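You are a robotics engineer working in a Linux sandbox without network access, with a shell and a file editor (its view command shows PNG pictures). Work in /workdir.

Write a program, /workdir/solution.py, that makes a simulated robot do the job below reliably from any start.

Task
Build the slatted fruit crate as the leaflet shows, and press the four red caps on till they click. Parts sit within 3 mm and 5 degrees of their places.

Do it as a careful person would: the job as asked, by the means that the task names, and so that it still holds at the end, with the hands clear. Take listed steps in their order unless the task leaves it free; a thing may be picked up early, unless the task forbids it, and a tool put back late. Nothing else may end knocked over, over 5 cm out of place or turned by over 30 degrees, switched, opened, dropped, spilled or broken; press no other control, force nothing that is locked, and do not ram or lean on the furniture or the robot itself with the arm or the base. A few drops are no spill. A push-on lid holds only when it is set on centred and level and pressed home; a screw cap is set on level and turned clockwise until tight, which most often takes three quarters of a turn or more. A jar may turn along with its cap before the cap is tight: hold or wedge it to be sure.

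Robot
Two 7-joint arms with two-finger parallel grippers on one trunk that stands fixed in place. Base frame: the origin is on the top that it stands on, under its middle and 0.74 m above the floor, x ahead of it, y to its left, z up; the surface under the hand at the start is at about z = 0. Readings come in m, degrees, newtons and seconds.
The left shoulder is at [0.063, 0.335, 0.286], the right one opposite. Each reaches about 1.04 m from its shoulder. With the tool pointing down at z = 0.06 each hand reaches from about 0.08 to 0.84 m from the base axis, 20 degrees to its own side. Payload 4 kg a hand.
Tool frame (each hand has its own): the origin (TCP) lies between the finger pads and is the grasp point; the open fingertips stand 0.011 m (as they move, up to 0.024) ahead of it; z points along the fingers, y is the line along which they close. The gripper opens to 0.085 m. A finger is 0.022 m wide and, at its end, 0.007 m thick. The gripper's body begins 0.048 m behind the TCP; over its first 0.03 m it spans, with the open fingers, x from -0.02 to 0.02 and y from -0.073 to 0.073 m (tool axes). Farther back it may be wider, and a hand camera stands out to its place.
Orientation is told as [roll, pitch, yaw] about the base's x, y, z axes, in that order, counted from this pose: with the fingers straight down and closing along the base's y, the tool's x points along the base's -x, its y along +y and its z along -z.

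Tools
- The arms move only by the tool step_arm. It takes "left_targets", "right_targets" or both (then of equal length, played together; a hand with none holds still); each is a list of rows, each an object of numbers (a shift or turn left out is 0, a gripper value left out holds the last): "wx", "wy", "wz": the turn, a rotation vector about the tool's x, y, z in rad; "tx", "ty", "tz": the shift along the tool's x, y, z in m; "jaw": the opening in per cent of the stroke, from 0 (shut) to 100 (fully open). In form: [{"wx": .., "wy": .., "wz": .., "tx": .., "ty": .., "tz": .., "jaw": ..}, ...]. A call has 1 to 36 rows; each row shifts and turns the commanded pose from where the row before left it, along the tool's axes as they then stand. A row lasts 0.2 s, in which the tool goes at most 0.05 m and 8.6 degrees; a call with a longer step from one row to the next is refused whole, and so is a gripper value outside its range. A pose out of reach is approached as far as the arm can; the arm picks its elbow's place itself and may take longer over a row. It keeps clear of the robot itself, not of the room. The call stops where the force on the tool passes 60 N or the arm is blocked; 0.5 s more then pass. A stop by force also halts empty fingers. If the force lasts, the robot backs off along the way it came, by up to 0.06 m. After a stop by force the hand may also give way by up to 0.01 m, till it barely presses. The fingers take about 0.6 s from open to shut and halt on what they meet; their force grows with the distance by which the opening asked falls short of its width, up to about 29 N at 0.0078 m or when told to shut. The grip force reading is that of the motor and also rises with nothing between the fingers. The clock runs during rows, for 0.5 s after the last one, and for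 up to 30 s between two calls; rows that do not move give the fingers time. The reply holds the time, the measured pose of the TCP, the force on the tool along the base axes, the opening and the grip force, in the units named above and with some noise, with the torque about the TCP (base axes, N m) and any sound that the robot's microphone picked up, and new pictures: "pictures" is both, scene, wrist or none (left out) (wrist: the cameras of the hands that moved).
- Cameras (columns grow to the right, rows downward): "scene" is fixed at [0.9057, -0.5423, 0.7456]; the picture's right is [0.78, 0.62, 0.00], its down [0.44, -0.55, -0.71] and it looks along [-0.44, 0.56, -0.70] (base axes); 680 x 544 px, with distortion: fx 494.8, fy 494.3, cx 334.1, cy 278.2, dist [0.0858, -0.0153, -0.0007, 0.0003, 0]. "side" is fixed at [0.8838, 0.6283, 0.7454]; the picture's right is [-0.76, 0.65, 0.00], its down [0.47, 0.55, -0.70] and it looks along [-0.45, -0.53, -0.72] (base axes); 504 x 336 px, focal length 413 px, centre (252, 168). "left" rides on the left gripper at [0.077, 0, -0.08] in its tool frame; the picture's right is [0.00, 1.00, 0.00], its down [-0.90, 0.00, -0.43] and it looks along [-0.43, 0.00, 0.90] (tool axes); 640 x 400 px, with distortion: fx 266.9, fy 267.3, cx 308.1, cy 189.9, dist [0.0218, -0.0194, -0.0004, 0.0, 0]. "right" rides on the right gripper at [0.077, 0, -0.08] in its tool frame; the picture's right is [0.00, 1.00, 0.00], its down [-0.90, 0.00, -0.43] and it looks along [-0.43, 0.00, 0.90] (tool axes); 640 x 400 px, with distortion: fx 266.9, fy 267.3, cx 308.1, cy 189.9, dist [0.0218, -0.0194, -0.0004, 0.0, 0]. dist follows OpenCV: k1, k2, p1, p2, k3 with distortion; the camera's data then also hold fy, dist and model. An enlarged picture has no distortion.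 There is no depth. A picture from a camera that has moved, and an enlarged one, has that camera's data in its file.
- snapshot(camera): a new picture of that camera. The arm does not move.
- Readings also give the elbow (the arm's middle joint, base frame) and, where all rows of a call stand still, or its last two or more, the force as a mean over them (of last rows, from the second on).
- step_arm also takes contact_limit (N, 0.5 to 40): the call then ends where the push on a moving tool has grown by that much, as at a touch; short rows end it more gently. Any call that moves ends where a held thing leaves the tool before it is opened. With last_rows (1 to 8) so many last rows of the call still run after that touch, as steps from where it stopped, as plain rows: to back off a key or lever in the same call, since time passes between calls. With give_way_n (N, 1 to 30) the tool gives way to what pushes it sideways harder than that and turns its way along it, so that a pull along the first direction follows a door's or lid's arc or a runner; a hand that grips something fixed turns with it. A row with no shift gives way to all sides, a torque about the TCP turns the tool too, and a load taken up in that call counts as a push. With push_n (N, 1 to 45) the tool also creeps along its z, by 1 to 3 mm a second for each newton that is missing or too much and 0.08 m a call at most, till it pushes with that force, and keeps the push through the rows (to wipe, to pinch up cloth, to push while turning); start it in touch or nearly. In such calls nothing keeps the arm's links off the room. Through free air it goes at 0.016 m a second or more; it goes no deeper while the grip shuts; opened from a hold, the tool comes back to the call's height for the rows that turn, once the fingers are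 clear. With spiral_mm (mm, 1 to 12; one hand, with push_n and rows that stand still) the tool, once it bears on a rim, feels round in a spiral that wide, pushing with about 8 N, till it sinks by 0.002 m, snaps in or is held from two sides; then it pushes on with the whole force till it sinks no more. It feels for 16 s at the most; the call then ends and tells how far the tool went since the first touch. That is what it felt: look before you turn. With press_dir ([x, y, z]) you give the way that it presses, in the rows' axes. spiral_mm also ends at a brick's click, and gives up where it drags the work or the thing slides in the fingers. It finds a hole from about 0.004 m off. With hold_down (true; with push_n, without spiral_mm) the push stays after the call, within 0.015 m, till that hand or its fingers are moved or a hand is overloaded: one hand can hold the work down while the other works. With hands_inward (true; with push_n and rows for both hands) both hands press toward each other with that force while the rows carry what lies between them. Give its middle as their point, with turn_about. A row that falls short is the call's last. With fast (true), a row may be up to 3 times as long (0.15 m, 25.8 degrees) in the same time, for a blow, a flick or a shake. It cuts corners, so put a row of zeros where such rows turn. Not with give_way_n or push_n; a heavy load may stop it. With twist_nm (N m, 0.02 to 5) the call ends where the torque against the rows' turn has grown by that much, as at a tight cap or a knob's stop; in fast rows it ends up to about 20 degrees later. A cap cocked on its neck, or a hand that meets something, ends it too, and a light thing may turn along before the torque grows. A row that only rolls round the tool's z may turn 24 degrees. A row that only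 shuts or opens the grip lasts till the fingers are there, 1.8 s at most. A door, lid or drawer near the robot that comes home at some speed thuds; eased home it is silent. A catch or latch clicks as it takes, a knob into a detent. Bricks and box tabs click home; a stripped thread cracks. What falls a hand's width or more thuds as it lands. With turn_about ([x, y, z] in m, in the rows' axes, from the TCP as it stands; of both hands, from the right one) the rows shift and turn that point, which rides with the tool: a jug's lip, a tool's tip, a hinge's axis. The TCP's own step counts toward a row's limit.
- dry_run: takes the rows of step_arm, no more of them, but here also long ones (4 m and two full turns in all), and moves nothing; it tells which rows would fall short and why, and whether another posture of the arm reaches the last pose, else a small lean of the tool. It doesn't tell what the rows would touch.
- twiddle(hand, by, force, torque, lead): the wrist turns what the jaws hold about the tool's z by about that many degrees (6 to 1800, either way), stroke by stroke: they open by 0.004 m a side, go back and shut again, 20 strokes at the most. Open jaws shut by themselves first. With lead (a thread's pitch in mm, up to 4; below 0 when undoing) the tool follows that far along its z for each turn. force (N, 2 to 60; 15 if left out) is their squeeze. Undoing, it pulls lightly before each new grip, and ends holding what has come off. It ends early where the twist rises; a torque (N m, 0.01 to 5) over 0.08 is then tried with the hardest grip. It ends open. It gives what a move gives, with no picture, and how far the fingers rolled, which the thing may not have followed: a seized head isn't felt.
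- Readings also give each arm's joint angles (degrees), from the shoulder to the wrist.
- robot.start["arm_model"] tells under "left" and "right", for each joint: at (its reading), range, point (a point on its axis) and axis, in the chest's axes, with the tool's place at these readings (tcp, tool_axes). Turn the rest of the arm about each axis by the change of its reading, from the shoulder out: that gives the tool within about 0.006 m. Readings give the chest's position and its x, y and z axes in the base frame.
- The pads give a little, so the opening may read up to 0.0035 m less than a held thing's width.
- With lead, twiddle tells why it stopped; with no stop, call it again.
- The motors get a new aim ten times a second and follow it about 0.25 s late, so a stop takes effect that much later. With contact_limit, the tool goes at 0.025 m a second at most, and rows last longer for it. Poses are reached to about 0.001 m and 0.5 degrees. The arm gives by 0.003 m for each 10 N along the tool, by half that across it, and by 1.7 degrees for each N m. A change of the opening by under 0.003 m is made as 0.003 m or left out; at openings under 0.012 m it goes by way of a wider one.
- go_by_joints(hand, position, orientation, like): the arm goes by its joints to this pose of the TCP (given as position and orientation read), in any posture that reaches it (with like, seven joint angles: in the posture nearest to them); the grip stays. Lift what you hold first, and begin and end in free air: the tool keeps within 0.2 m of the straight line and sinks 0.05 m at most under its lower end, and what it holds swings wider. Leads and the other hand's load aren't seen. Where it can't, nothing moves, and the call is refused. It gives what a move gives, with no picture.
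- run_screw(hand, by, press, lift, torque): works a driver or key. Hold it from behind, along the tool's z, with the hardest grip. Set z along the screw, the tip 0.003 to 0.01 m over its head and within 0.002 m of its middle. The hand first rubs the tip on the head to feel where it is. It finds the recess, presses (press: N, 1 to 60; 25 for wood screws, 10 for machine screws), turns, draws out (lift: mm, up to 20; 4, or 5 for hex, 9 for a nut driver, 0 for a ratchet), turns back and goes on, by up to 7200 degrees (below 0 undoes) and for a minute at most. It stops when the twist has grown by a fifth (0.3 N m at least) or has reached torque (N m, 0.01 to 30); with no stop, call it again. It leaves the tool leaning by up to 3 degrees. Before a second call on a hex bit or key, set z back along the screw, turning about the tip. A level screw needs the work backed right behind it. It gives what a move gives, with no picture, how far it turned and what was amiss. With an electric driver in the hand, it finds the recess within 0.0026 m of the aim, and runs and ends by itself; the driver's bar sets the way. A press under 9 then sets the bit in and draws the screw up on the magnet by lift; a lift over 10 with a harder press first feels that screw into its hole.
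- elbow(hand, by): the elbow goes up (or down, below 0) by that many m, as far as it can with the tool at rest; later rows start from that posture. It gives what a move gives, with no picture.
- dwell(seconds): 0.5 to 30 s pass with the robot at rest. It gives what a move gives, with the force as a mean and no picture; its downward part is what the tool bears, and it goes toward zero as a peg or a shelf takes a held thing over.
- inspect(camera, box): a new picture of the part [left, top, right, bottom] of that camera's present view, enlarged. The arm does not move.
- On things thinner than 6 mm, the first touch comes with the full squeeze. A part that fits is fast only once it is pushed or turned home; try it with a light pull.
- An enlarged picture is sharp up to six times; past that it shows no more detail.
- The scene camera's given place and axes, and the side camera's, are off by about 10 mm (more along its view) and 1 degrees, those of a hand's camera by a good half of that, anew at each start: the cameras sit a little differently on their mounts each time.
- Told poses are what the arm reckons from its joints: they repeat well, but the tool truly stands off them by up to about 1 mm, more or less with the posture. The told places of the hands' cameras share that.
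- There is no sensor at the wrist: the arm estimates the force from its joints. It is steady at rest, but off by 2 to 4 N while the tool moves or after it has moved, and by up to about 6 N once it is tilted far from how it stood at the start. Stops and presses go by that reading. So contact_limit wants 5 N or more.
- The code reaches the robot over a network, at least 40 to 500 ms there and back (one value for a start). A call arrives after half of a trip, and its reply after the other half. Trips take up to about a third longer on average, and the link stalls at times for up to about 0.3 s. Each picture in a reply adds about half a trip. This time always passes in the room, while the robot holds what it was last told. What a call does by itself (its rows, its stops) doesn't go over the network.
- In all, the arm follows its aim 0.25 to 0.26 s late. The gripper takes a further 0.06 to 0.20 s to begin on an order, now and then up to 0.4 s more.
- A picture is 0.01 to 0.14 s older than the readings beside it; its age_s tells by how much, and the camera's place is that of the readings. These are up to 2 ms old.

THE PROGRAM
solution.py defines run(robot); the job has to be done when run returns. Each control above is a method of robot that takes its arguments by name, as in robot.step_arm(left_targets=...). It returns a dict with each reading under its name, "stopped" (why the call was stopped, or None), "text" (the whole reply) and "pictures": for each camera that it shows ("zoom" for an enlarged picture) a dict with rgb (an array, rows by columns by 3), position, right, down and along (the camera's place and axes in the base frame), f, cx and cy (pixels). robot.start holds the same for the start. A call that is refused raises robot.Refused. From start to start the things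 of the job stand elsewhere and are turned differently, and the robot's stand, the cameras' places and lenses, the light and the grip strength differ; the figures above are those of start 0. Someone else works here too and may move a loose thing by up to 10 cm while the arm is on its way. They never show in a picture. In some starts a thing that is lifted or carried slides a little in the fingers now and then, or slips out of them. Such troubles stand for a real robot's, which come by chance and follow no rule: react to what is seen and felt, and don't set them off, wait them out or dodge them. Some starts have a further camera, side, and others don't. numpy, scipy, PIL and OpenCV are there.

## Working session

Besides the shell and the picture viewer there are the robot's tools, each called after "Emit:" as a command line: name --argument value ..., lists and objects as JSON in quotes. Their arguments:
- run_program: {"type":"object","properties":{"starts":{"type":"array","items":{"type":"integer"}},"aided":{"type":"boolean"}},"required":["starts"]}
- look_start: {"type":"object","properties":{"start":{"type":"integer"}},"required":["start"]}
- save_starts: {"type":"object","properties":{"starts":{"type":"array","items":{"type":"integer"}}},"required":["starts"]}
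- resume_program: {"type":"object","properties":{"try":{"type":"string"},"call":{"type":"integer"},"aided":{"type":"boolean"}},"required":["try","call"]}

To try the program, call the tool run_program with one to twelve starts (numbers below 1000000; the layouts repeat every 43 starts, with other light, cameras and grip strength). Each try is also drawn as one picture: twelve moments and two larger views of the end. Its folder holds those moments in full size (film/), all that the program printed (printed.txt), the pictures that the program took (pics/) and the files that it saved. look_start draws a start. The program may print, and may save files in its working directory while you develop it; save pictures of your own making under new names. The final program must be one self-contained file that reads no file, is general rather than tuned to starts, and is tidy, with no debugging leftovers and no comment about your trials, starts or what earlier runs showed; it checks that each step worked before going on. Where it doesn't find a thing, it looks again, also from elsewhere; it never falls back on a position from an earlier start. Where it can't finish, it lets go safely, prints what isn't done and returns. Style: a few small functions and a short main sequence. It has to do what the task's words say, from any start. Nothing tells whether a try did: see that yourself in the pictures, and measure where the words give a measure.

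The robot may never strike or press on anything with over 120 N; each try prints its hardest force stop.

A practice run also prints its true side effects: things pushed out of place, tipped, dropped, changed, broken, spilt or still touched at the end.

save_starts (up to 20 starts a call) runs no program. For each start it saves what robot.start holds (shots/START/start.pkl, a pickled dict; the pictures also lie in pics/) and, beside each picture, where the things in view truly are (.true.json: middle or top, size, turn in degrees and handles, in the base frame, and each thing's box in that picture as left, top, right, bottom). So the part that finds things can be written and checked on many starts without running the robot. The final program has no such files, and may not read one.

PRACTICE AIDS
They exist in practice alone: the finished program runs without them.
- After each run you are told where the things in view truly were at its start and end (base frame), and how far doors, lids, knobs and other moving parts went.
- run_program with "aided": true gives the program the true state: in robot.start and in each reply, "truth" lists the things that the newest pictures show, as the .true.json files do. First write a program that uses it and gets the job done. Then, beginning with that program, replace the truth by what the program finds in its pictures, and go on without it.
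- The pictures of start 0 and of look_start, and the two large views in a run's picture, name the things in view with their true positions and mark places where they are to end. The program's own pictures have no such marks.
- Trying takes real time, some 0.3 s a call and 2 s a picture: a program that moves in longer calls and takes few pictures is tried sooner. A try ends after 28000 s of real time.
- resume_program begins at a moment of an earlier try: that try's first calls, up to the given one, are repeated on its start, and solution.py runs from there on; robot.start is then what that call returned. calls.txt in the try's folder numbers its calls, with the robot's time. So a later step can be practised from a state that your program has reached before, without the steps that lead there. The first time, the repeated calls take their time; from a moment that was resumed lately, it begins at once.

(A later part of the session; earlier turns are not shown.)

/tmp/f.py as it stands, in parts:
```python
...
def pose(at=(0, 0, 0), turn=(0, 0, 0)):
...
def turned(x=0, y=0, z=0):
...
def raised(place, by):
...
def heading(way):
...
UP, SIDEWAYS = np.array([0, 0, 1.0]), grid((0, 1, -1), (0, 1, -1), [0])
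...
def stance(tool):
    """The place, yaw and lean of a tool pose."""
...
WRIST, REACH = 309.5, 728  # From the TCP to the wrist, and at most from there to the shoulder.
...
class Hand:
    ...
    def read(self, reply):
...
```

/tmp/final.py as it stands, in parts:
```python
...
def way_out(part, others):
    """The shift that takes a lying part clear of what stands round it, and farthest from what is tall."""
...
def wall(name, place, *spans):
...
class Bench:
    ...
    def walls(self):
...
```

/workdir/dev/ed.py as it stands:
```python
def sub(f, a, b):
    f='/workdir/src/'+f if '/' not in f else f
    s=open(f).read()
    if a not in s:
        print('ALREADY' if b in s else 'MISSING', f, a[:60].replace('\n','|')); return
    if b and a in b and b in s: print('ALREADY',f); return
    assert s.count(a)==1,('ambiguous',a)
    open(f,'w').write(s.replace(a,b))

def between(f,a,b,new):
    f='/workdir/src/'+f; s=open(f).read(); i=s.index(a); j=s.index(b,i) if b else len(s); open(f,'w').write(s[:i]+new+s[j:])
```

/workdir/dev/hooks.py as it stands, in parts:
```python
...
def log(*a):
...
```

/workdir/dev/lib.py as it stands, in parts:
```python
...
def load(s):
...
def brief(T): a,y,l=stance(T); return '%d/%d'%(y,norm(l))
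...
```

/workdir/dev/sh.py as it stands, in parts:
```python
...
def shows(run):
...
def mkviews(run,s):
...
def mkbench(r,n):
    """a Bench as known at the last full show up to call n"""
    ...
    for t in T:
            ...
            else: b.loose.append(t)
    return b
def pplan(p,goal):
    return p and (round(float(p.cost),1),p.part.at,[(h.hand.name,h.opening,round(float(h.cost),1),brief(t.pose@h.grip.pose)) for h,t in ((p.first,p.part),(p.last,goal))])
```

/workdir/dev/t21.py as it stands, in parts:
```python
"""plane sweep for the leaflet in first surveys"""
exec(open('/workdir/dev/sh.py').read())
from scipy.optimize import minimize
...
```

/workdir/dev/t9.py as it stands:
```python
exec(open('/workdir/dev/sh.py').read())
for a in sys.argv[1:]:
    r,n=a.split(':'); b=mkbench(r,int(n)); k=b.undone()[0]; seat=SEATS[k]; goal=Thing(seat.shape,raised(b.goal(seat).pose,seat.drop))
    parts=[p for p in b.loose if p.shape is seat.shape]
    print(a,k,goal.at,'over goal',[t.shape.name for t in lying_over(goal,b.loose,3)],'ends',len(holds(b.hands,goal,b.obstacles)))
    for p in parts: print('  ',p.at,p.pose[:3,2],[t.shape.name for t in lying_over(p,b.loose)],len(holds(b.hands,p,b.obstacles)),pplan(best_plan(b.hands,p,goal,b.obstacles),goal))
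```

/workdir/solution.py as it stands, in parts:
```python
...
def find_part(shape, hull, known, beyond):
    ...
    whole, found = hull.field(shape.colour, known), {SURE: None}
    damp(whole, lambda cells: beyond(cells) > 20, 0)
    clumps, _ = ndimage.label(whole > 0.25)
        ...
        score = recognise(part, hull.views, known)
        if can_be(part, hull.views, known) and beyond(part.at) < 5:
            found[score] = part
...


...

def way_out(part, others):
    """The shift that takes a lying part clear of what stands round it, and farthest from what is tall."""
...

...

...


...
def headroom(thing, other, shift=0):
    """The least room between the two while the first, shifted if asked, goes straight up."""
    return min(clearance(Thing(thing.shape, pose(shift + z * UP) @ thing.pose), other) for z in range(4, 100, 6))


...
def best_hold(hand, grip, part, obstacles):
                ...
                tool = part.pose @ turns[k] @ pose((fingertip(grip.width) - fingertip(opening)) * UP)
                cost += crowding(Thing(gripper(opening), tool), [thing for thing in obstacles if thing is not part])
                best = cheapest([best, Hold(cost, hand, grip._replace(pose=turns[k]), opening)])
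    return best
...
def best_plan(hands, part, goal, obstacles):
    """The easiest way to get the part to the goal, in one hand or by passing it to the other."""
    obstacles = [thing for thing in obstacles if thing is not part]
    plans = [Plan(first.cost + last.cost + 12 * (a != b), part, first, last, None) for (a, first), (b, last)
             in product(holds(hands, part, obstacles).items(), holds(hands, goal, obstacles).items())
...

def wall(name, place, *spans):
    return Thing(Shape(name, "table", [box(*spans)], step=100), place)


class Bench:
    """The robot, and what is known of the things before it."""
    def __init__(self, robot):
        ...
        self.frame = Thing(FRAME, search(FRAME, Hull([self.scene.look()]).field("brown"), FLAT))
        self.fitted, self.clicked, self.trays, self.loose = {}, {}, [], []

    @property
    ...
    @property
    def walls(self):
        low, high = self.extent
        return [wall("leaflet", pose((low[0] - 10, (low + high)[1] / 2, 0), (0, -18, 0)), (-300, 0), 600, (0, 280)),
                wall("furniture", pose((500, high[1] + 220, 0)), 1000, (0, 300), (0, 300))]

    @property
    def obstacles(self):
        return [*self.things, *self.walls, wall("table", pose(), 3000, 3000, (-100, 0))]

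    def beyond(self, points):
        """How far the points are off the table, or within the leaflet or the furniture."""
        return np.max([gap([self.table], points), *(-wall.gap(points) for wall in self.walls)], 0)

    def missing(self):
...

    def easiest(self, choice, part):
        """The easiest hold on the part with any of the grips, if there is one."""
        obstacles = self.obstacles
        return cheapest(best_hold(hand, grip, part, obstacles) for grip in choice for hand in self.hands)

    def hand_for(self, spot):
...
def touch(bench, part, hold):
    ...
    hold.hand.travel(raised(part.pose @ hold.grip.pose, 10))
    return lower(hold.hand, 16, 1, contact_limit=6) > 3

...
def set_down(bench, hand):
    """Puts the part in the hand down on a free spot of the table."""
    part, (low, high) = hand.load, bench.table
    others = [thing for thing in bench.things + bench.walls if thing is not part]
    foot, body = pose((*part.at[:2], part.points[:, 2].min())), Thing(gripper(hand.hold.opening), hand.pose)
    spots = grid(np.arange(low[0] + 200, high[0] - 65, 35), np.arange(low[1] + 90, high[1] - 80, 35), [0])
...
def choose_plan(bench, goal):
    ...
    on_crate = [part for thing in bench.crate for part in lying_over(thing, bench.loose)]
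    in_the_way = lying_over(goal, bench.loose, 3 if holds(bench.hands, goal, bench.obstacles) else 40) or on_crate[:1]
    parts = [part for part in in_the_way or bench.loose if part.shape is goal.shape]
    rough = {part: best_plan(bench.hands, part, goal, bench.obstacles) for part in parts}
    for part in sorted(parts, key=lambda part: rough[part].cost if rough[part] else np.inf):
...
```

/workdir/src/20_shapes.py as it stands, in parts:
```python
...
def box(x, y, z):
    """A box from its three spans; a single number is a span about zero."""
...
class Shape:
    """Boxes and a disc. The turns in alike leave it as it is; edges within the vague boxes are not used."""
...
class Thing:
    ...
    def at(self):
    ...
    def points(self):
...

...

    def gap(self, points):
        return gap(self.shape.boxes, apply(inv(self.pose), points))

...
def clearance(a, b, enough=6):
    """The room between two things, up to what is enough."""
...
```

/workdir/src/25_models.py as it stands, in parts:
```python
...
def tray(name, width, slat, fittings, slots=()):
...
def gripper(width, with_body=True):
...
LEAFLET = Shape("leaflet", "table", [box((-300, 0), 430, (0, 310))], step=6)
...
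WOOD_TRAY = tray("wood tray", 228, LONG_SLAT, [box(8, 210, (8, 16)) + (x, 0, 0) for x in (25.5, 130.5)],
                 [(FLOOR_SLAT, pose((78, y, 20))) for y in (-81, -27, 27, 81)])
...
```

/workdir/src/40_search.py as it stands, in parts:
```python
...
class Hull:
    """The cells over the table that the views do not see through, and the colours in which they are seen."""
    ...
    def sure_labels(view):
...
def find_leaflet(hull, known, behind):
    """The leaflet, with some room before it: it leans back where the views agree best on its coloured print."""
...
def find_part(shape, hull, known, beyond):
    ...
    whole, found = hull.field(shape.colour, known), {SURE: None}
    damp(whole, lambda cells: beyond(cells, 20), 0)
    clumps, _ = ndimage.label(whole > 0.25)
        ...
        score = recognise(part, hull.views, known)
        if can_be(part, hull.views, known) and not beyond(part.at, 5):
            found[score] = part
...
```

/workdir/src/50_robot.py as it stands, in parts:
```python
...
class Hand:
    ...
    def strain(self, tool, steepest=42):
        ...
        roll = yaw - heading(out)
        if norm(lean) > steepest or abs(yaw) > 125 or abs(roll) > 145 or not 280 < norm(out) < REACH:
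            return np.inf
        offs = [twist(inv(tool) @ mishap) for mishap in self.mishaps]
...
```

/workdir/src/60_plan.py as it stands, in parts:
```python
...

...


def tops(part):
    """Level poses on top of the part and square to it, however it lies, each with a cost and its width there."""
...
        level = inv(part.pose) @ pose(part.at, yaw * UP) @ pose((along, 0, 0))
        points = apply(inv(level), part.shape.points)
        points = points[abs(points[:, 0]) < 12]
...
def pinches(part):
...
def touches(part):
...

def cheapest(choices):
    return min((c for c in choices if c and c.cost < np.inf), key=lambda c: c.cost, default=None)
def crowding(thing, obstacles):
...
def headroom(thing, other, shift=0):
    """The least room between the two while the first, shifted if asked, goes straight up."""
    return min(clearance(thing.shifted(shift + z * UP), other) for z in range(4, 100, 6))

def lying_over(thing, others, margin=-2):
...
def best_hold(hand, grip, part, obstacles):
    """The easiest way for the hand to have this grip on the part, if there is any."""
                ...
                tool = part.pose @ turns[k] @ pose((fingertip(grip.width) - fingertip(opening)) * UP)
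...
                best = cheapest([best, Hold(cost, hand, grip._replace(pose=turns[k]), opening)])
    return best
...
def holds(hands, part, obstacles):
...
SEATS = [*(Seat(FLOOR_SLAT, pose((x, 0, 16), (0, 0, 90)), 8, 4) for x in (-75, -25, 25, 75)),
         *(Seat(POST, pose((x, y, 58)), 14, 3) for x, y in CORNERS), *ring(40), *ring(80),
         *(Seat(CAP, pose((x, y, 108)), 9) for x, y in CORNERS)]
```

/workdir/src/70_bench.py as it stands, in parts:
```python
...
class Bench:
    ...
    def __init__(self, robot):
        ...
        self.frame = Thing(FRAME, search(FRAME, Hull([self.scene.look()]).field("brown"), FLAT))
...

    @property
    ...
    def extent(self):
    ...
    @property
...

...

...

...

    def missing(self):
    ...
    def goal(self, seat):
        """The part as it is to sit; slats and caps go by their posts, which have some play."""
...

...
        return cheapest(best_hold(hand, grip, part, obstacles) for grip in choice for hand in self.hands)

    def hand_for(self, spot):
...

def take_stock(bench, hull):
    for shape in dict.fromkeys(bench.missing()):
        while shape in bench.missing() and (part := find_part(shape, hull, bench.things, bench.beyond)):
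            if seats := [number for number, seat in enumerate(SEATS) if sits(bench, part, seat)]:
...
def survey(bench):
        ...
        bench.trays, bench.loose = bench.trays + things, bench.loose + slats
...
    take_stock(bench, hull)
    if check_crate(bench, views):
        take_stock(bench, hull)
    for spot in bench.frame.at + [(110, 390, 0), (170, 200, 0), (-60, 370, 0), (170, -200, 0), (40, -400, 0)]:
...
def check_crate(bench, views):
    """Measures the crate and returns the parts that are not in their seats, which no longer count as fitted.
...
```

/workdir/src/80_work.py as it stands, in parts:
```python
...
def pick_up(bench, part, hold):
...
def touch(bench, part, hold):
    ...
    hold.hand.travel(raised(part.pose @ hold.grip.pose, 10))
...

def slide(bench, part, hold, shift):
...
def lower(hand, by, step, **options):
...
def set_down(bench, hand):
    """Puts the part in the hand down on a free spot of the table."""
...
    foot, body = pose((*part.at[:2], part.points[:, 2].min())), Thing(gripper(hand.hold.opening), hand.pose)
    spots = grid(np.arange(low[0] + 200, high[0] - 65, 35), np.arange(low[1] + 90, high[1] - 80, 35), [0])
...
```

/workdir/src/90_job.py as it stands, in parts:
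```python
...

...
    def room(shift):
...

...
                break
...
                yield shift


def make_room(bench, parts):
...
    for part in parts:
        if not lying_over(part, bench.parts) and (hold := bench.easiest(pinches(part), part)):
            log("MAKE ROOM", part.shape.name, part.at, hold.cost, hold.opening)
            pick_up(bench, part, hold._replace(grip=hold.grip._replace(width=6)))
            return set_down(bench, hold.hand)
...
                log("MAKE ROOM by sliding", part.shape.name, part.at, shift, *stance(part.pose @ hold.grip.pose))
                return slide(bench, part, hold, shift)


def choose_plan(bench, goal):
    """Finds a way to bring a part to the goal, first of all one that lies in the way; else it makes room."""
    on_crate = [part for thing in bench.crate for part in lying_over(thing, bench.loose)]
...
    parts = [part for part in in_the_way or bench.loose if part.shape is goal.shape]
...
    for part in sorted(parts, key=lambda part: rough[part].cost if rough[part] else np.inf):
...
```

View /workdir/v/a.png

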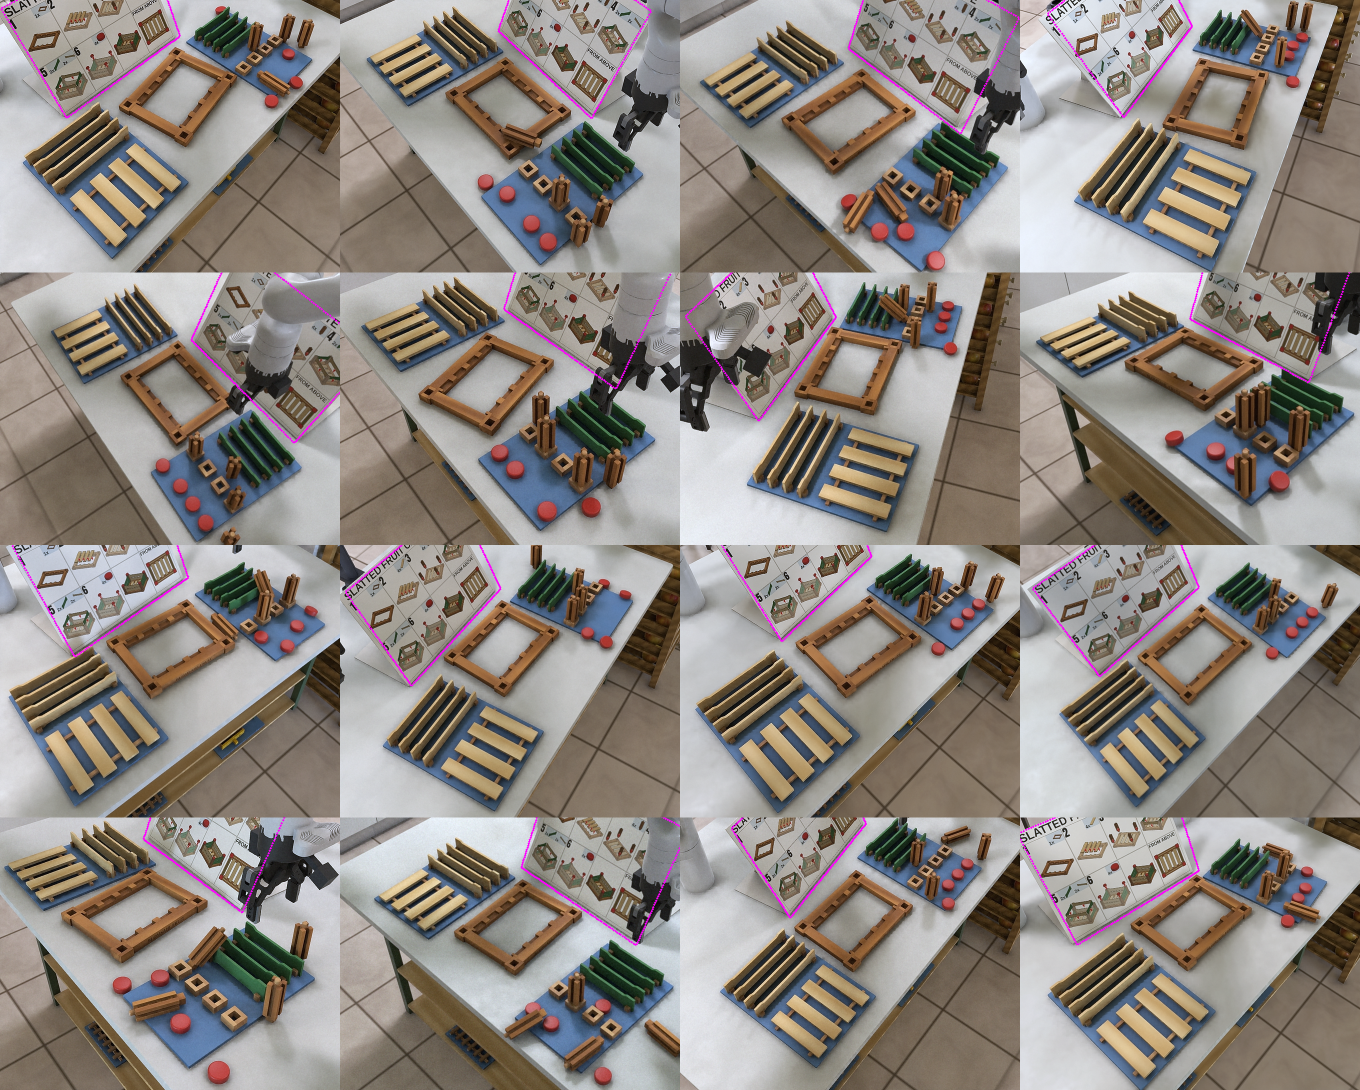

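```bash
cd /workdir && export OMP_NUM_THREADS=1 && cat > /tmp/e7.py <<'EOF'
import sys; sys.path.insert(0,'/workdir/dev')
from ed import *
sub('70_bench.py','''        self.fitted, self.clicked, self.trays, self.loose = {}, {}, [], []
''','''        self.fitted, self.clicked, self.trays, self.loose, self.leaflet = {}, {}, [], [], None
''')
sub('70_bench.py','''    def walls(self):
        low, high = self.extent
        return [wall("leaflet", pose((low[0] - 10, (low + high)[1] / 2, 0), (0, -18, 0)), (-300, 0), 600, (0, 280)),
                wall("furniture", pose((500, high[1] + 220, 0)), 1000, (0, 300), (0, 300))]

    @property
    def obstacles(self):
        return [*self.things, *self.walls, wall("table", pose(), 3000, 3000, (-100, 0))]

    def beyond(self, points):
        """How far the points are off the table, or within the leaflet or the furniture."""
        return np.max([gap([self.table], points), *(-wall.gap(points) for wall in self.walls)], 0)
''','''    def furniture(self):
        return Thing(FURNITURE, pose((500, self.extent[1, 1] + 220, 0)))

    def around(self, part):
        return [thing for thing in (*self.things, self.leaflet, self.furniture) if thing is not part]

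    def obstacles(self, part=None):
        return [*self.around(part), Thing(TABLE, pose())]

    def beyond(self, points, margin):
        """Which of the points are on the leaflet, or by more than the margin off the table or within the furniture."""
        off = np.maximum(gap([self.table], points), -self.furniture.gap(points))
        return (off > margin) | (self.leaflet.gap(points) < 5)
''')
sub('70_bench.py','''def wall(name, place, *spans):
    return Thing(Shape(name, "table", [box(*spans)], step=100), place)


''','')
sub('25_models.py','''WOOD_TRAY = tray(''','''FURNITURE = Shape("furniture", "brown", [box(1000, (0, 300), (0, 300))], step=100)
TABLE = Shape("table", "table", [box(3000, 3000, (-100, 0))], step=100)
WOOD_TRAY = tray(''')
sub('70_bench.py','''    def easiest(self, choice, part):
        """The easiest hold on the part with any of the grips, if there is one."""
        obstacles = self.obstacles
        return cheapest(best_hold(hand, grip, part, obstacles) for grip in choice for hand in self.hands)
''','''    def easiest(self, choice, part, shifts=((0, 0, 0),)):
        """The easiest hold on the part with any of the grips that has room after each of the shifts, if any has."""
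        obstacles = [thing.shifted(np.negative(shift)) for thing in self.obstacles(part) for shift in shifts]
        return cheapest(best_hold(hand, grip, part, obstacles) for grip in choice for hand in self.hands)
''')
sub('20_shapes.py','''    def gap(self, points):
''','''    def shifted(self, by):
        return Thing(self.shape, pose(by) @ self.pose)

    def gap(self, points):
''')
sub('70_bench.py','''    take_stock(bench, hull)
    if check_crate(bench, views):
''','''    bench.leaflet = bench.leaflet or find_leaflet(hull, bench.things, (bench.extent[0, 0], bench.frame.at[1], 0))
    take_stock(bench, hull)
    if check_crate(bench, views):
''')
sub('40_search.py','beyond(cells) > 20, 0)','beyond(cells, 20), 0)')
sub('40_search.py','and beyond(part.at) < 5:','and not beyond(part.at, 5):')
sub('60_plan.py','''                cost += crowding(Thing(gripper(opening), tool), [thing for thing in obstacles if thing is not part])
''','''                cost += crowding(Thing(gripper(opening), tool), obstacles)
''')
sub('60_plan.py','''    obstacles = [thing for thing in obstacles if thing is not part]
''','')
sub('60_plan.py','clearance(Thing(thing.shape, pose(shift + z * UP) @ thing.pose), other)','clearance(thing.shifted(shift + z * UP), other)')
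sub('80_work.py','''    part, (low, high) = hand.load, bench.table
    others = [thing for thing in bench.things + bench.walls if thing is not part]
''','''    part, others, (low, high) = hand.load, bench.around(hand.load), bench.table
''')
s=open('/workdir/src/90_job.py').read()
s=s.replace('part, goal, bench.obstacles)','part, goal, bench.obstacles(part))').replace('holds(bench.hands, goal, bench.obstacles)','holds(bench.hands, goal, bench.obstacles())')
open('/workdir/src/90_job.py','w').write(s)
sub('60_plan.py','''def tops(part):
    """Level poses on top of the part and square to it, however it lies, each with a cost and its width there."""
    lengthwise = heading(max((part.pose[:2, :3] * part.shape.bounds[1]).T, key=norm))
    for yaw, along in product(lengthwise + np.arange(0, 360, 90), (0, 30, -30, 60, -60)):
''','''def lengthwise(part):
    return heading(max((part.pose[:2, :3] * part.shape.bounds[1]).T, key=norm))


def tops(part):
    """Level poses on top of the part and square to it, however it lies, each with a cost and its width there."""
    for yaw, along in product(lengthwise(part) + np.arange(0, 360, 90), (0, 30, -30, 60, -60, 96, -96)):
''')
if 'def way_out(part, others)' in open('/workdir/src/60_plan.py').read():
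    between('60_plan.py','def way_out(part, others)','def cheapest','')
    between('90_job.py','def make_room','def choose_plan','''def ways_out(bench, part):
    """The straight shifts that a lying part is free to slide by."""
    def room(shift):
        return min(clearance(part.shifted(shift + 2 * UP), thing, 0) for thing in bench.around(part))

    for yaw in lengthwise(part) + np.arange(0, 360, 30):
        for steps in range(1, 21):
            shift = 6 * steps * turned(z=yaw)[:3, 0]
            if room(shift) < room(0) - 1.5 or gap([bench.table], part.at + shift + 40 * UP) > -30:
                break
            if steps in (1, 2, 4, 6, 9, 14, 20):
                yield shift


def make_room(bench, parts):
    """Takes the first of the parts that can be moved to a free spot, or else slides it to where it can be pinched."""
    for part in parts:
        if not lying_over(part, bench.parts) and (hold := bench.easiest(pinches(part), part)):
            log("MAKE ROOM", part.shape.name, part.at, hold.cost, hold.opening)
            pick_up(bench, part, hold._replace(grip=hold.grip._replace(width=6)))
            return set_down(bench, hold.hand)
        shifts = {hold.cost + norm(shift) / 30: shift for shift in ways_out(bench, part)
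                  if np.ptp(part.points[:, 2]) < 39 and (hold := bench.easiest(pinches(part), part, [shift]))}
        for _, shift in sorted(shifts.items()):
            if hold := bench.easiest(touches(part), part, np.linspace(0, shift, 5)):
                log("MAKE ROOM by sliding", part.shape.name, part.at, shift, *stance(part.pose @ hold.grip.pose))
                return slide(bench, part, hold, shift)


''')
sub('80_work.py','return lower(hold.hand, 16, 1, contact_limit=6) > 3','return lower(hold.hand, 20, 1, contact_limit=6) > 2')
sub('50_robot.py','''        if norm(lean) > steepest or abs(yaw) > 125 or abs(roll) > 145 or not 280 < norm(out) < REACH:
''','''        if norm(lean) > steepest or abs(yaw) > 125 or abs(roll) > 145 or norm(out) > REACH or self.cramped(tool):
''') if 0 else None
EOF
python3 /tmp/e7.py; ./fin /tmp/f.py; grep -n "obstacles\|walls" src/*.py; grep -H "MAKE ROOM" runs/0[23]*/log.txt | cut -c6-110
```

```text
1398 /tmp/f.py
src/60_plan.py:67:def crowding(thing, obstacles):
src/60_plan.py:68:    rooms = np.array([clearance(thing, obstacle) for obstacle in obstacles])
src/60_plan.py:81:def best_hold(hand, grip, part, obstacles):
src/60_plan.py:88:                cost += crowding(Thing(gripper(opening), tool), obstacles)
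src/60_plan.py:107:def holds(hands, part, obstacles):
src/60_plan.py:108:    every = {(hand, k): best_hold(hand, grip, part, obstacles)
src/60_plan.py:113:def best_plan(hands, part, goal, obstacles):
src/60_plan.py:116:             in product(holds(hands, part, obstacles).items(), holds(hands, goal, obstacles).items())
src/70_bench.py:44:    def obstacles(self, part=None):
src/70_bench.py:71:        obstacles = [thing.shifted(np.negative(shift)) for thing in self.obstacles(part) for shift in shifts]
src/70_bench.py:72:        return cheapest(best_hold(hand, grip, part, obstacles) for grip in choice for hand in self.hands)
src/90_job.py:47:    in_the_way = lying_over(goal, bench.loose, 3 if holds(bench.hands, goal, bench.obstacles()) else 40) or on_crate[:1]
src/90_job.py:49:    rough = {part: best_plan(bench.hands, part, goal, bench.obstacles(part)) for part in parts}
src/90_job.py:52:        plan = best_plan(bench.hands, part, goal, bench.obstacles(part))
023_start14/log.txt:[449 1223s] MAKE ROOM green slat [489.   -20.08  57.66] 18.62 43
023_start15/log.txt:[1609 3751s] MAKE ROOM green slat [ 434.68 -108.46   43.92] 6.5 19
023_start15/log.txt:[1680 4110s] MAKE ROOM green slat [433.85 -98.06  25.13] 23.06 44
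023_start19/log.txt:[182 460s] MAKE ROOM floor slat [ 627.23 -193.21   11.12] 21.1 44
023_start19/log.txt:[223 584s] MAKE ROOM floor slat [ 626.9  -186.8     3.87] 30.84 43
023_start20/log.txt:[535 1323s] MAKE ROOM green slat [ 476.03 -194.31   23.03] 34.53 46
023_start22/log.txt:[397 953s] MAKE ROOM post [484.55 344.57  28.07] 37.51 53
023_start22/log.txt:[439 1071s] MAKE ROOM green slat [468.43 321.25  28.14] 14.31 23
023_start22/log.txt:[485 1213s] MAKE ROOM post [498.84 334.49  27.46] 23.76 39
023_start22/log.txt:[532 1360s] MAKE ROOM green slat [554.74 509.59  19.8 ] 6.01 18
023_start22/log.txt:[584 1519s] MAKE ROOM green slat [658.01 438.07  20.31] 10.4 18
025_start24/log.txt:[154 422s] MAKE ROOM floor slat [ 603.38 -236.46   20.18] 35.42 53
025_start24/log.txt:[202 567s] MAKE ROOM floor slat [ 602.5  -279.19   20.09] 35.87 54
025_start28/log.txt:[157 412s] MAKE ROOM floor slat [ 623.08 -242.04   20.33] 31.39 45
025_start28/log.txt:[205 552s] MAKE ROOM floor slat [ 618.57 -280.89   20.49] 31.48 46
025_start28/log.txt:[253 693s] MAKE ROOM floor slat [ 609.7  -242.93   20.07] 32.09 45
025_start28/log.txt:[301 834s] MAKE ROOM floor slat [ 593.07 -293.56   21.21] 31.65 48
025_start29/log.txt:[183 493s] MAKE ROOM long slat [ 440.01 -276.32   28.19] 6.66 18
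025_start29/log.txt:[230 654s] MAKE ROOM long slat [ 474.83 -274.64   28.54] 6.66 18
025_start29/log.txt:[277 815s] MAKE ROOM long slat [ 509.57 -274.86   28.64] 6.67 18
025_start29/log.txt:[392 1205s] MAKE ROOM floor slat [ 675.47 -261.19   -0.04] 18.39 21
025_start29/log.txt:[742 2072s] MAKE ROOM long slat [495.5  -43.94  23.01] 25.67 34
025_start29/log.txt:[790 2268s] MAKE ROOM long slat [620.59 -25.16   3.14] 36.3 34
025_start43/log.txt:[516 1301s] MAKE ROOM green slat [423.38  32.28  23.11] 30.31 45
025_start53/log.txt:[991 2722s] MAKE ROOM cap [678.83  54.81   7.37] 27.79 41
025_start55/log.txt:[481 1520s] MAKE ROOM post [351.68 314.7   12.62] 28.37 54
028_start106/log.txt:[180 466s] MAKE ROOM by sliding floor slat [ 627.79 -559.24    4.01] [ 15. -18.   0.
028_start57/log.txt:[302 711s] MAKE ROOM long slat [ 401.32 -427.47   28.64] 6.59 18
028_start57/log.txt:[355 876s] MAKE ROOM long slat [ 435.4  -427.78   27.76] 7.11 19
028_start57/log.txt:[408 1042s] MAKE ROOM long slat [ 470.68 -426.88   28.41] 6.62 18
028_start57/log.txt:[461 1210s] MAKE ROOM long slat [ 505.58 -427.15   28.07] 6.62 18
028_start57/log.txt:[514 1374s] MAKE ROOM green slat [395.59 126.61  27.42] 6.44 18
028_start57/log.txt:[567 1543s] MAKE ROOM green slat [430.87 125.82  27.96] 6.45 18
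028_start57/log.txt:[620 1708s] MAKE ROOM green slat [465.98 125.32  27.67] 6.49 18
028_start70/log.txt:[817 1939s] MAKE ROOM cap [643.93 207.35   6.04] 38.5 40
030_start87/log.txt:[33 84s] MAKE ROOM post [493.35 126.88  33.6 ] 16.14 38
032_start100/log.txt:[162 476s] MAKE ROOM by sliding floor slat [ 619.45 -399.45   20.45] [ 6. -9.  0.] [
032_start95/log.txt:[341 802s] MAKE ROOM by sliding post [366.01 228.72  18.12] [-45.  21.   0.] [366.03 
032_start95/log.txt:[381 933s] MAKE ROOM by sliding post [365.95 228.7   17.88] [-45.  21.   0.] [365.96 
032_start95/log.txt:[421 1065s] MAKE ROOM by sliding post [337.05 238.19  15.01] [-24.  15.   0.] [367.72
032_start96/log.txt:[615 1456s] MAKE ROOM by sliding long slat [ 462.85 -231.96    8.15] [-45. -21.   0.]
032_start96/log.txt:[655 1588s] MAKE ROOM by sliding long slat [ 462.65 -232.26    7.95] [-39. -21.   0.]
032_start96/log.txt:[696 1725s] MAKE ROOM by sliding long slat [ 462.31 -232.39    7.54] [-39. -21.   0.]
032_start96/log.txt:[736 1857s] MAKE ROOM by sliding long slat [ 462.42 -232.13    7.46] [-21. -24.   0.]
032_start96/log.txt:[776 1988s] MAKE ROOM by sliding long slat [ 462.47 -231.94    7.29] [-21. -24.   0.]
032_start96/log.txt:[817 2124s] MAKE ROOM by sliding long slat [ 462.25 -231.95    7.64] [-21. -24.   0.]
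032_start96/log.txt:[858 2261s] MAKE ROOM by sliding long slat [ 447.29 -256.39    7.4 ] [-24.   0.   0.]
032_start96/log.txt:[898 2392s] MAKE ROOM by sliding long slat [ 447.91 -255.26    7.39] [-27.  -3.   0.]
032_start98/log.txt:[225 640s] MAKE ROOM floor slat [ 622.05 -188.55   20.76] 37.29 38
032_start98/log.txt:[275 792s] MAKE ROOM by sliding floor slat [ 621.75 -228.72   20.12] [ -6. -12.   0.]
032_start99/log.txt:[550 1335s] MAKE ROOM by sliding post [ 287.08 -196.55   13.31] [-15. -12.   0.] [ 29
032_start99/log.txt:[592 1475s] MAKE ROOM by sliding green slat [302.37 -86.72   8.1 ] [-45. -15.   0.] [
032_start99/log.txt:[632 1612s] MAKE ROOM by sliding green slat [303.2  -86.15   3.43] [-24. -33.   0.] [
```

```bash
cd /workdir && export OMP_NUM_THREADS=1 && cat > /tmp/e8.py <<'EOF'
import sys; sys.path.insert(0,'/workdir/dev')
from ed import *
sub('90_job.py','''            if room(shift) < room(0) - 1.5 or gap([bench.table], part.at + shift + 40 * UP) > -30:
                break
            if steps in (1, 2, 4, 6, 9, 14, 20):
''','''            if room(shift) < room(0) - 1.5:
                break
            if steps in (1, 2, 4, 6, 9, 14, 20) and not bench.beyond(part.at + shift + 40 * UP, -30):
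''')
sub('/workdir/dev/sh.py','''    return b
def pplan''','''    cf=run+'/leaflet.npy'
    if not os.path.exists(cf):
        V,T,O=mkviews(run,[s for s in shows(run) if s['tag']=='survey'][0]); h=Hull.__new__(Hull); h.views=V[:12]; h.labels=[Hull.sure_labels(v) for v in h.views]
        np.save(cf,find_leaflet(h,T,(b.extent[0,0],b.frame.at[1],0)).pose)
    b.leaflet=Thing(LEAFLET,np.load(cf))
    return b
def pplan''')
EOF
python3 /tmp/e8.py; sed -i 's/holds(b.hands,goal,b.obstacles)/holds(b.hands,goal,b.obstacles())/; s/holds(b.hands,p,b.obstacles)/holds(b.hands,p,b.obstacles(p))/; s/p,goal,b.obstacles)/p,goal,b.obstacles(p))/' dev/t9.py
cat > dev/t17.py <<'EOF'
"""what choose_plan would do at run:n"""
exec(open('/workdir/dev/sh.py').read())
def examine(*a): pass
def set_down(*a): pass
def pick_up(b,p,h): print('PINCH',p.shape.name,p.at.round(),'at',(p.pose@h.grip.pose)[:3,3].round(),h.opening,round(h.cost),end=' ')
def slide(b,p,h,s):
    print('SLIDE',p.shape.name,p.at.round(),'by',s.round(),'at',(p.pose@h.grip.pose)[:3,3].round(),brief(p.pose@h.grip.pose),end=' ')
for a in sys.argv[1:]:
    r,n=a.split(':'); b=mkbench(r,int(n)); print(a,end=' '); t=time.time()
    k=[n for n in range(20) if n not in b.fitted][0]; seat=SEATS[k]; goal=Thing(seat.shape,raised(b.goal(seat).pose,seat.drop))
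    try: print('PLAN',pplan(choose_plan(b,goal),goal),end=' ')
    except Setback: pass
    print(round(time.time()-t),'s',flush=True)
EOF
(timeout 570 python3 dev/t17.py 032_start95:341 032_start95:421 032_start96:615 032_start96:898 032_start99:550 032_start99:592 032_start99:632 028_start106:180 025_start29:183 > /tmp/o1 2>&1 &  timeout 570 python3 dev/t17.py 032_start100:162 032_start98:275 032_start98:225 028_start57:302 025_start53:991 028_start70:817 025_start28:301 025_start29:742 032_start105:904 023_start22:439 > /tmp/o2 2>&1; wait); cat /tmp/o1 /tmp/o2
```

```text
032_start95:341 PINCH post [366. 229.  18.] at [366. 229.  47.] 47 22 3 s
032_start95:421 PLAN (23.8, array([337.05, 238.19,  15.01]), [('left', 38, 7.0, '-7/17'), ('right', 38, 4.8, '-3/0')]) 2 s
032_start96:615 23 s
032_start96:898 SLIDE long slat [ 448. -255.    7.] by [-20. -13.   0.] at [ 448. -255.   38.] -88/0 90 s
032_start99:550 SLIDE post [ 287. -197.   13.] by [ -1. -84.  -0.] at [ 287. -197.   51.] 0/0 15 s
032_start99:592 SLIDE post [ 273. -208.   13.] by [32. 17.  0.] at [ 279. -208.   52.] 87/15 33 s
032_start99:632 SLIDE post [ 272. -208.   14.] by [32. 17.  0.] at [ 279. -208.   53.] 87/15 35 s
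028_start106:180 SLIDE floor slat [ 628. -559.    4.] by [ 12. -21.   0.] at [ 628. -560.   32.] 0/0 33 s
025_start29:183 SLIDE floor slat [ 514. -141.    4.] by [32. 17.  0.] at [ 514. -141.   33.] 88/0 50 s
032_start100:162 PINCH floor slat [ 615. -354.   21.] at [ 615. -354.   44.] 38 32 7 s
032_start98:275 PINCH floor slat [ 623. -185.   20.] at [ 623. -185.   43.] 36 32 10 s
032_start98:225 SLIDE floor slat [ 622. -229.   21.] by [ 11. -21.   0.] at [ 622. -229.   49.] -3/0 31 s
028_start57:302 PINCH floor slat [ 442. -158.   25.] at [ 442. -158.   49.] 44 26 12 s
025_start53:991 PINCH cap [679.  55.   7.] at [680.  58.  31.] 41 28 6 s
028_start70:817 PINCH cap [644. 207.   6.] at [645. 208.  32.] 40 39 11 s
025_start28:301 SLIDE floor slat [ 593. -294.   21.] by [ -1. -24.   0.] at [ 593. -294.   50.] 86/0 29 s
025_start29:742 PINCH long slat [496. -44.  23.] at [495. -44.  43.] 34 26 3 s
032_start105:904 SLIDE cap [713. 495.   6.] by [ -4. -24.  -0.] at [709. 491.  41.] 7/11 39 s
023_start22:439 PINCH green slat [468. 321.  28.] at [467. 292.  61.] 18 14 3 s
```

```bash
cd /workdir && ls && wc -l src/*.py && cat src/90_job.py
```

```text
E
L
dev
fin
mk
mont.py
old
pics
runs
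shots
showL.py
solution.py
src
start0
tools_list.py
v
   82 src/10_geometry.py
  117 src/20_shapes.py
   53 src/25_models.py
  185 src/30_vision.py
  177 src/40_search.py
  154 src/50_robot.py
  136 src/60_plan.py
  204 src/70_bench.py
  176 src/80_work.py
  144 src/90_job.py
 1428 total
# ---------------------------------------------------------------- the job

PATIENCE = 8  # So many attempts may end at the same step.


def examine(bench, hand, part):
    """Measures a loose part from close by."""
    views = look_around(bench, hand, part.at, apply(part.pose, grid(*(part.shape.bounds.T + (-15, 15)))))
    score = recognise(part, views, bench.things)
    show("close", views, [part], bench.things)
    if score < SURE:
        raise Setback(f"the {part.shape.name} is no longer where it was")


def ways_out(bench, part):
    """The straight shifts that a lying part is free to slide by."""
    def room(shift):
        return min(clearance(part.shifted(shift + 2 * UP), thing, 0) for thing in bench.around(part))

    for yaw in lengthwise(part) + np.arange(0, 360, 30):
        for steps in range(1, 21):
            shift = 6 * steps * turned(z=yaw)[:3, 0]
            if room(shift) < room(0) - 1.5:
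                break
            if steps in (1, 2, 4, 6, 9, 14, 20) and not bench.beyond(part.at + shift + 40 * UP, -30):
                yield shift


def make_room(bench, parts):
    """Takes the first of the parts that can be moved to a free spot, or else slides it to where it can be pinched."""
    for part in parts:
        if not lying_over(part, bench.parts) and (hold := bench.easiest(pinches(part), part)):
            log("MAKE ROOM", part.shape.name, part.at, hold.cost, hold.opening)
            pick_up(bench, part, hold._replace(grip=hold.grip._replace(width=6)))
            return set_down(bench, hold.hand)
        shifts = {hold.cost + norm(shift) / 30: shift for shift in ways_out(bench, part)
                  if np.ptp(part.points[:, 2]) < 39 and (hold := bench.easiest(pinches(part), part, [shift]))}
        for _, shift in sorted(shifts.items()):
            if hold := bench.easiest(touches(part), part, np.linspace(0, shift, 5)):
                log("MAKE ROOM by sliding", part.shape.name, part.at, shift, *stance(part.pose @ hold.grip.pose))
                return slide(bench, part, hold, shift)


def choose_plan(bench, goal):
    """Finds a way to bring a part to the goal, first of all one that lies in the way; else it makes room."""
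    on_crate = [part for thing in bench.crate for part in lying_over(thing, bench.loose)]
    in_the_way = lying_over(goal, bench.loose, 3 if holds(bench.hands, goal, bench.obstacles()) else 40) or on_crate[:1]
    parts = [part for part in in_the_way or bench.loose if part.shape is goal.shape]
    rough = {part: best_plan(bench.hands, part, goal, bench.obstacles(part)) for part in parts}
    for part in sorted(parts, key=lambda part: rough[part].cost if rough[part] else np.inf):
        examine(bench, rough[part].first.hand if rough[part] else bench.hand_for(part.at), part)
        plan = best_plan(bench.hands, part, goal, bench.obstacles(part))
        if plan and len(in_the_way) < 2 and not lying_over(part, bench.parts):
            return plan
    neighbours = [thing for room in (3, 20) for part in in_the_way + parts for thing in bench.loose
                  if clearance(thing, part, room) < room]
    make_room(bench, dict.fromkeys(in_the_way + parts + neighbours))
    raise Setback(f"there is no way to get a {goal.shape.name} to its seat")


def fit_part(bench, number):
    seat = SEATS[number]
    goal = Thing(seat.shape, raised(bench.goal(seat).pose, seat.drop))
    plan = choose_plan(bench, goal)
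    log("plan", number, plan.cost, [(h.hand.name, h.opening, *stance(t.pose @ h.grip.pose)) for h, t in ((plan.first, plan.part), (plan.last, goal))])
    pick_up(bench, plan.part, plan.first)
    if plan.meeting:
        pass_over(bench, plan)
    hand = plan.last.hand
    hand.clicked = False
    bench.park(but=hand)
    insert(bench, hand, seat, plan.last.grip.pose @ inv(hand.hold.grip.pose))
    hand.hold = plan.last
    release(hand)
    bench.loose.remove(plan.part)
    bench.fitted[number], bench.clicked[number] = bench.goal(seat), hand.clicked
    look_over_crate(bench, hand)


def press_cap(bench, number):
    """Presses a cap with the shut fingers, harder and harder till it clicks."""
    cap = bench.fitted[number]
    hold = bench.easiest(PRESSES, cap)
    if not hold:
        raise Setback("a cap is out of reach")
    hand = hold.hand
    hand.clicked = False
    if touch(bench, cap, hold):
        for _ in range(20):
            if not hand.clicked and hand.force[2] < 50:
                lower(hand, 3, 1)
    bench.clicked[number] = hand.clicked
    hand.move(raised(hand.pose, 60), step=8)
    look_over_crate(bench, hand)
    if not hand.clicked:
        raise Setback("a cap does not click")


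def look_over_crate(bench, hand):
    views = look_around(bench, hand, bench.frame.at, np.vstack([thing.corners for thing in bench.crate]), height=230)
    amiss = check_crate(bench, views)
    show("check", views, bench.crate + amiss, bench.things)
    if amiss:
        raise Setback(f"a {amiss[0].shape.name} is not in its seat")


def clear_hands(bench):
    for hand in bench.hands:
        if hand.load:
            set_down(bench, hand)
    bench.park()


def build(bench):
    """Finds everything, and takes the steps that are left in the leaflet's order."""
    clear_hands(bench)
    survey(bench)
    for _ in range(2 * len(SEATS)):
        for number in bench.undone()[:1]:
            (press_cap if number in bench.fitted else fit_part)(bench, number)


def attempt(robot, bench, work):
    """Does the work and tells whether it went through; the hands shun the poses in which it did not."""
    try:
        work(bench)
        return True
    except (Setback, robot.Refused) as setback:
        print(f"Setback: {setback}")
        for hand in bench.hands:
            hand.mishaps.append(hand.pose)
        return False


def run(robot):
    bench, attempts = Bench(robot), Counter()
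    while bench.undone() and attempts[len(bench.undone())] < PATIENCE:
        attempt(robot, bench, build)
        attempts[len(bench.undone())] += 1
    if not any(attempt(robot, bench, clear_hands) for _ in range(3)):
        print("Not done: the hands are not clear")
    for name, count in Counter(SEATS[number].shape.name for number in bench.undone()).items():
        print(f"Not done: {count} of the 4 {name}s")
    log("DONE" if not bench.undone() else "UNDONE", bench.undone())
```

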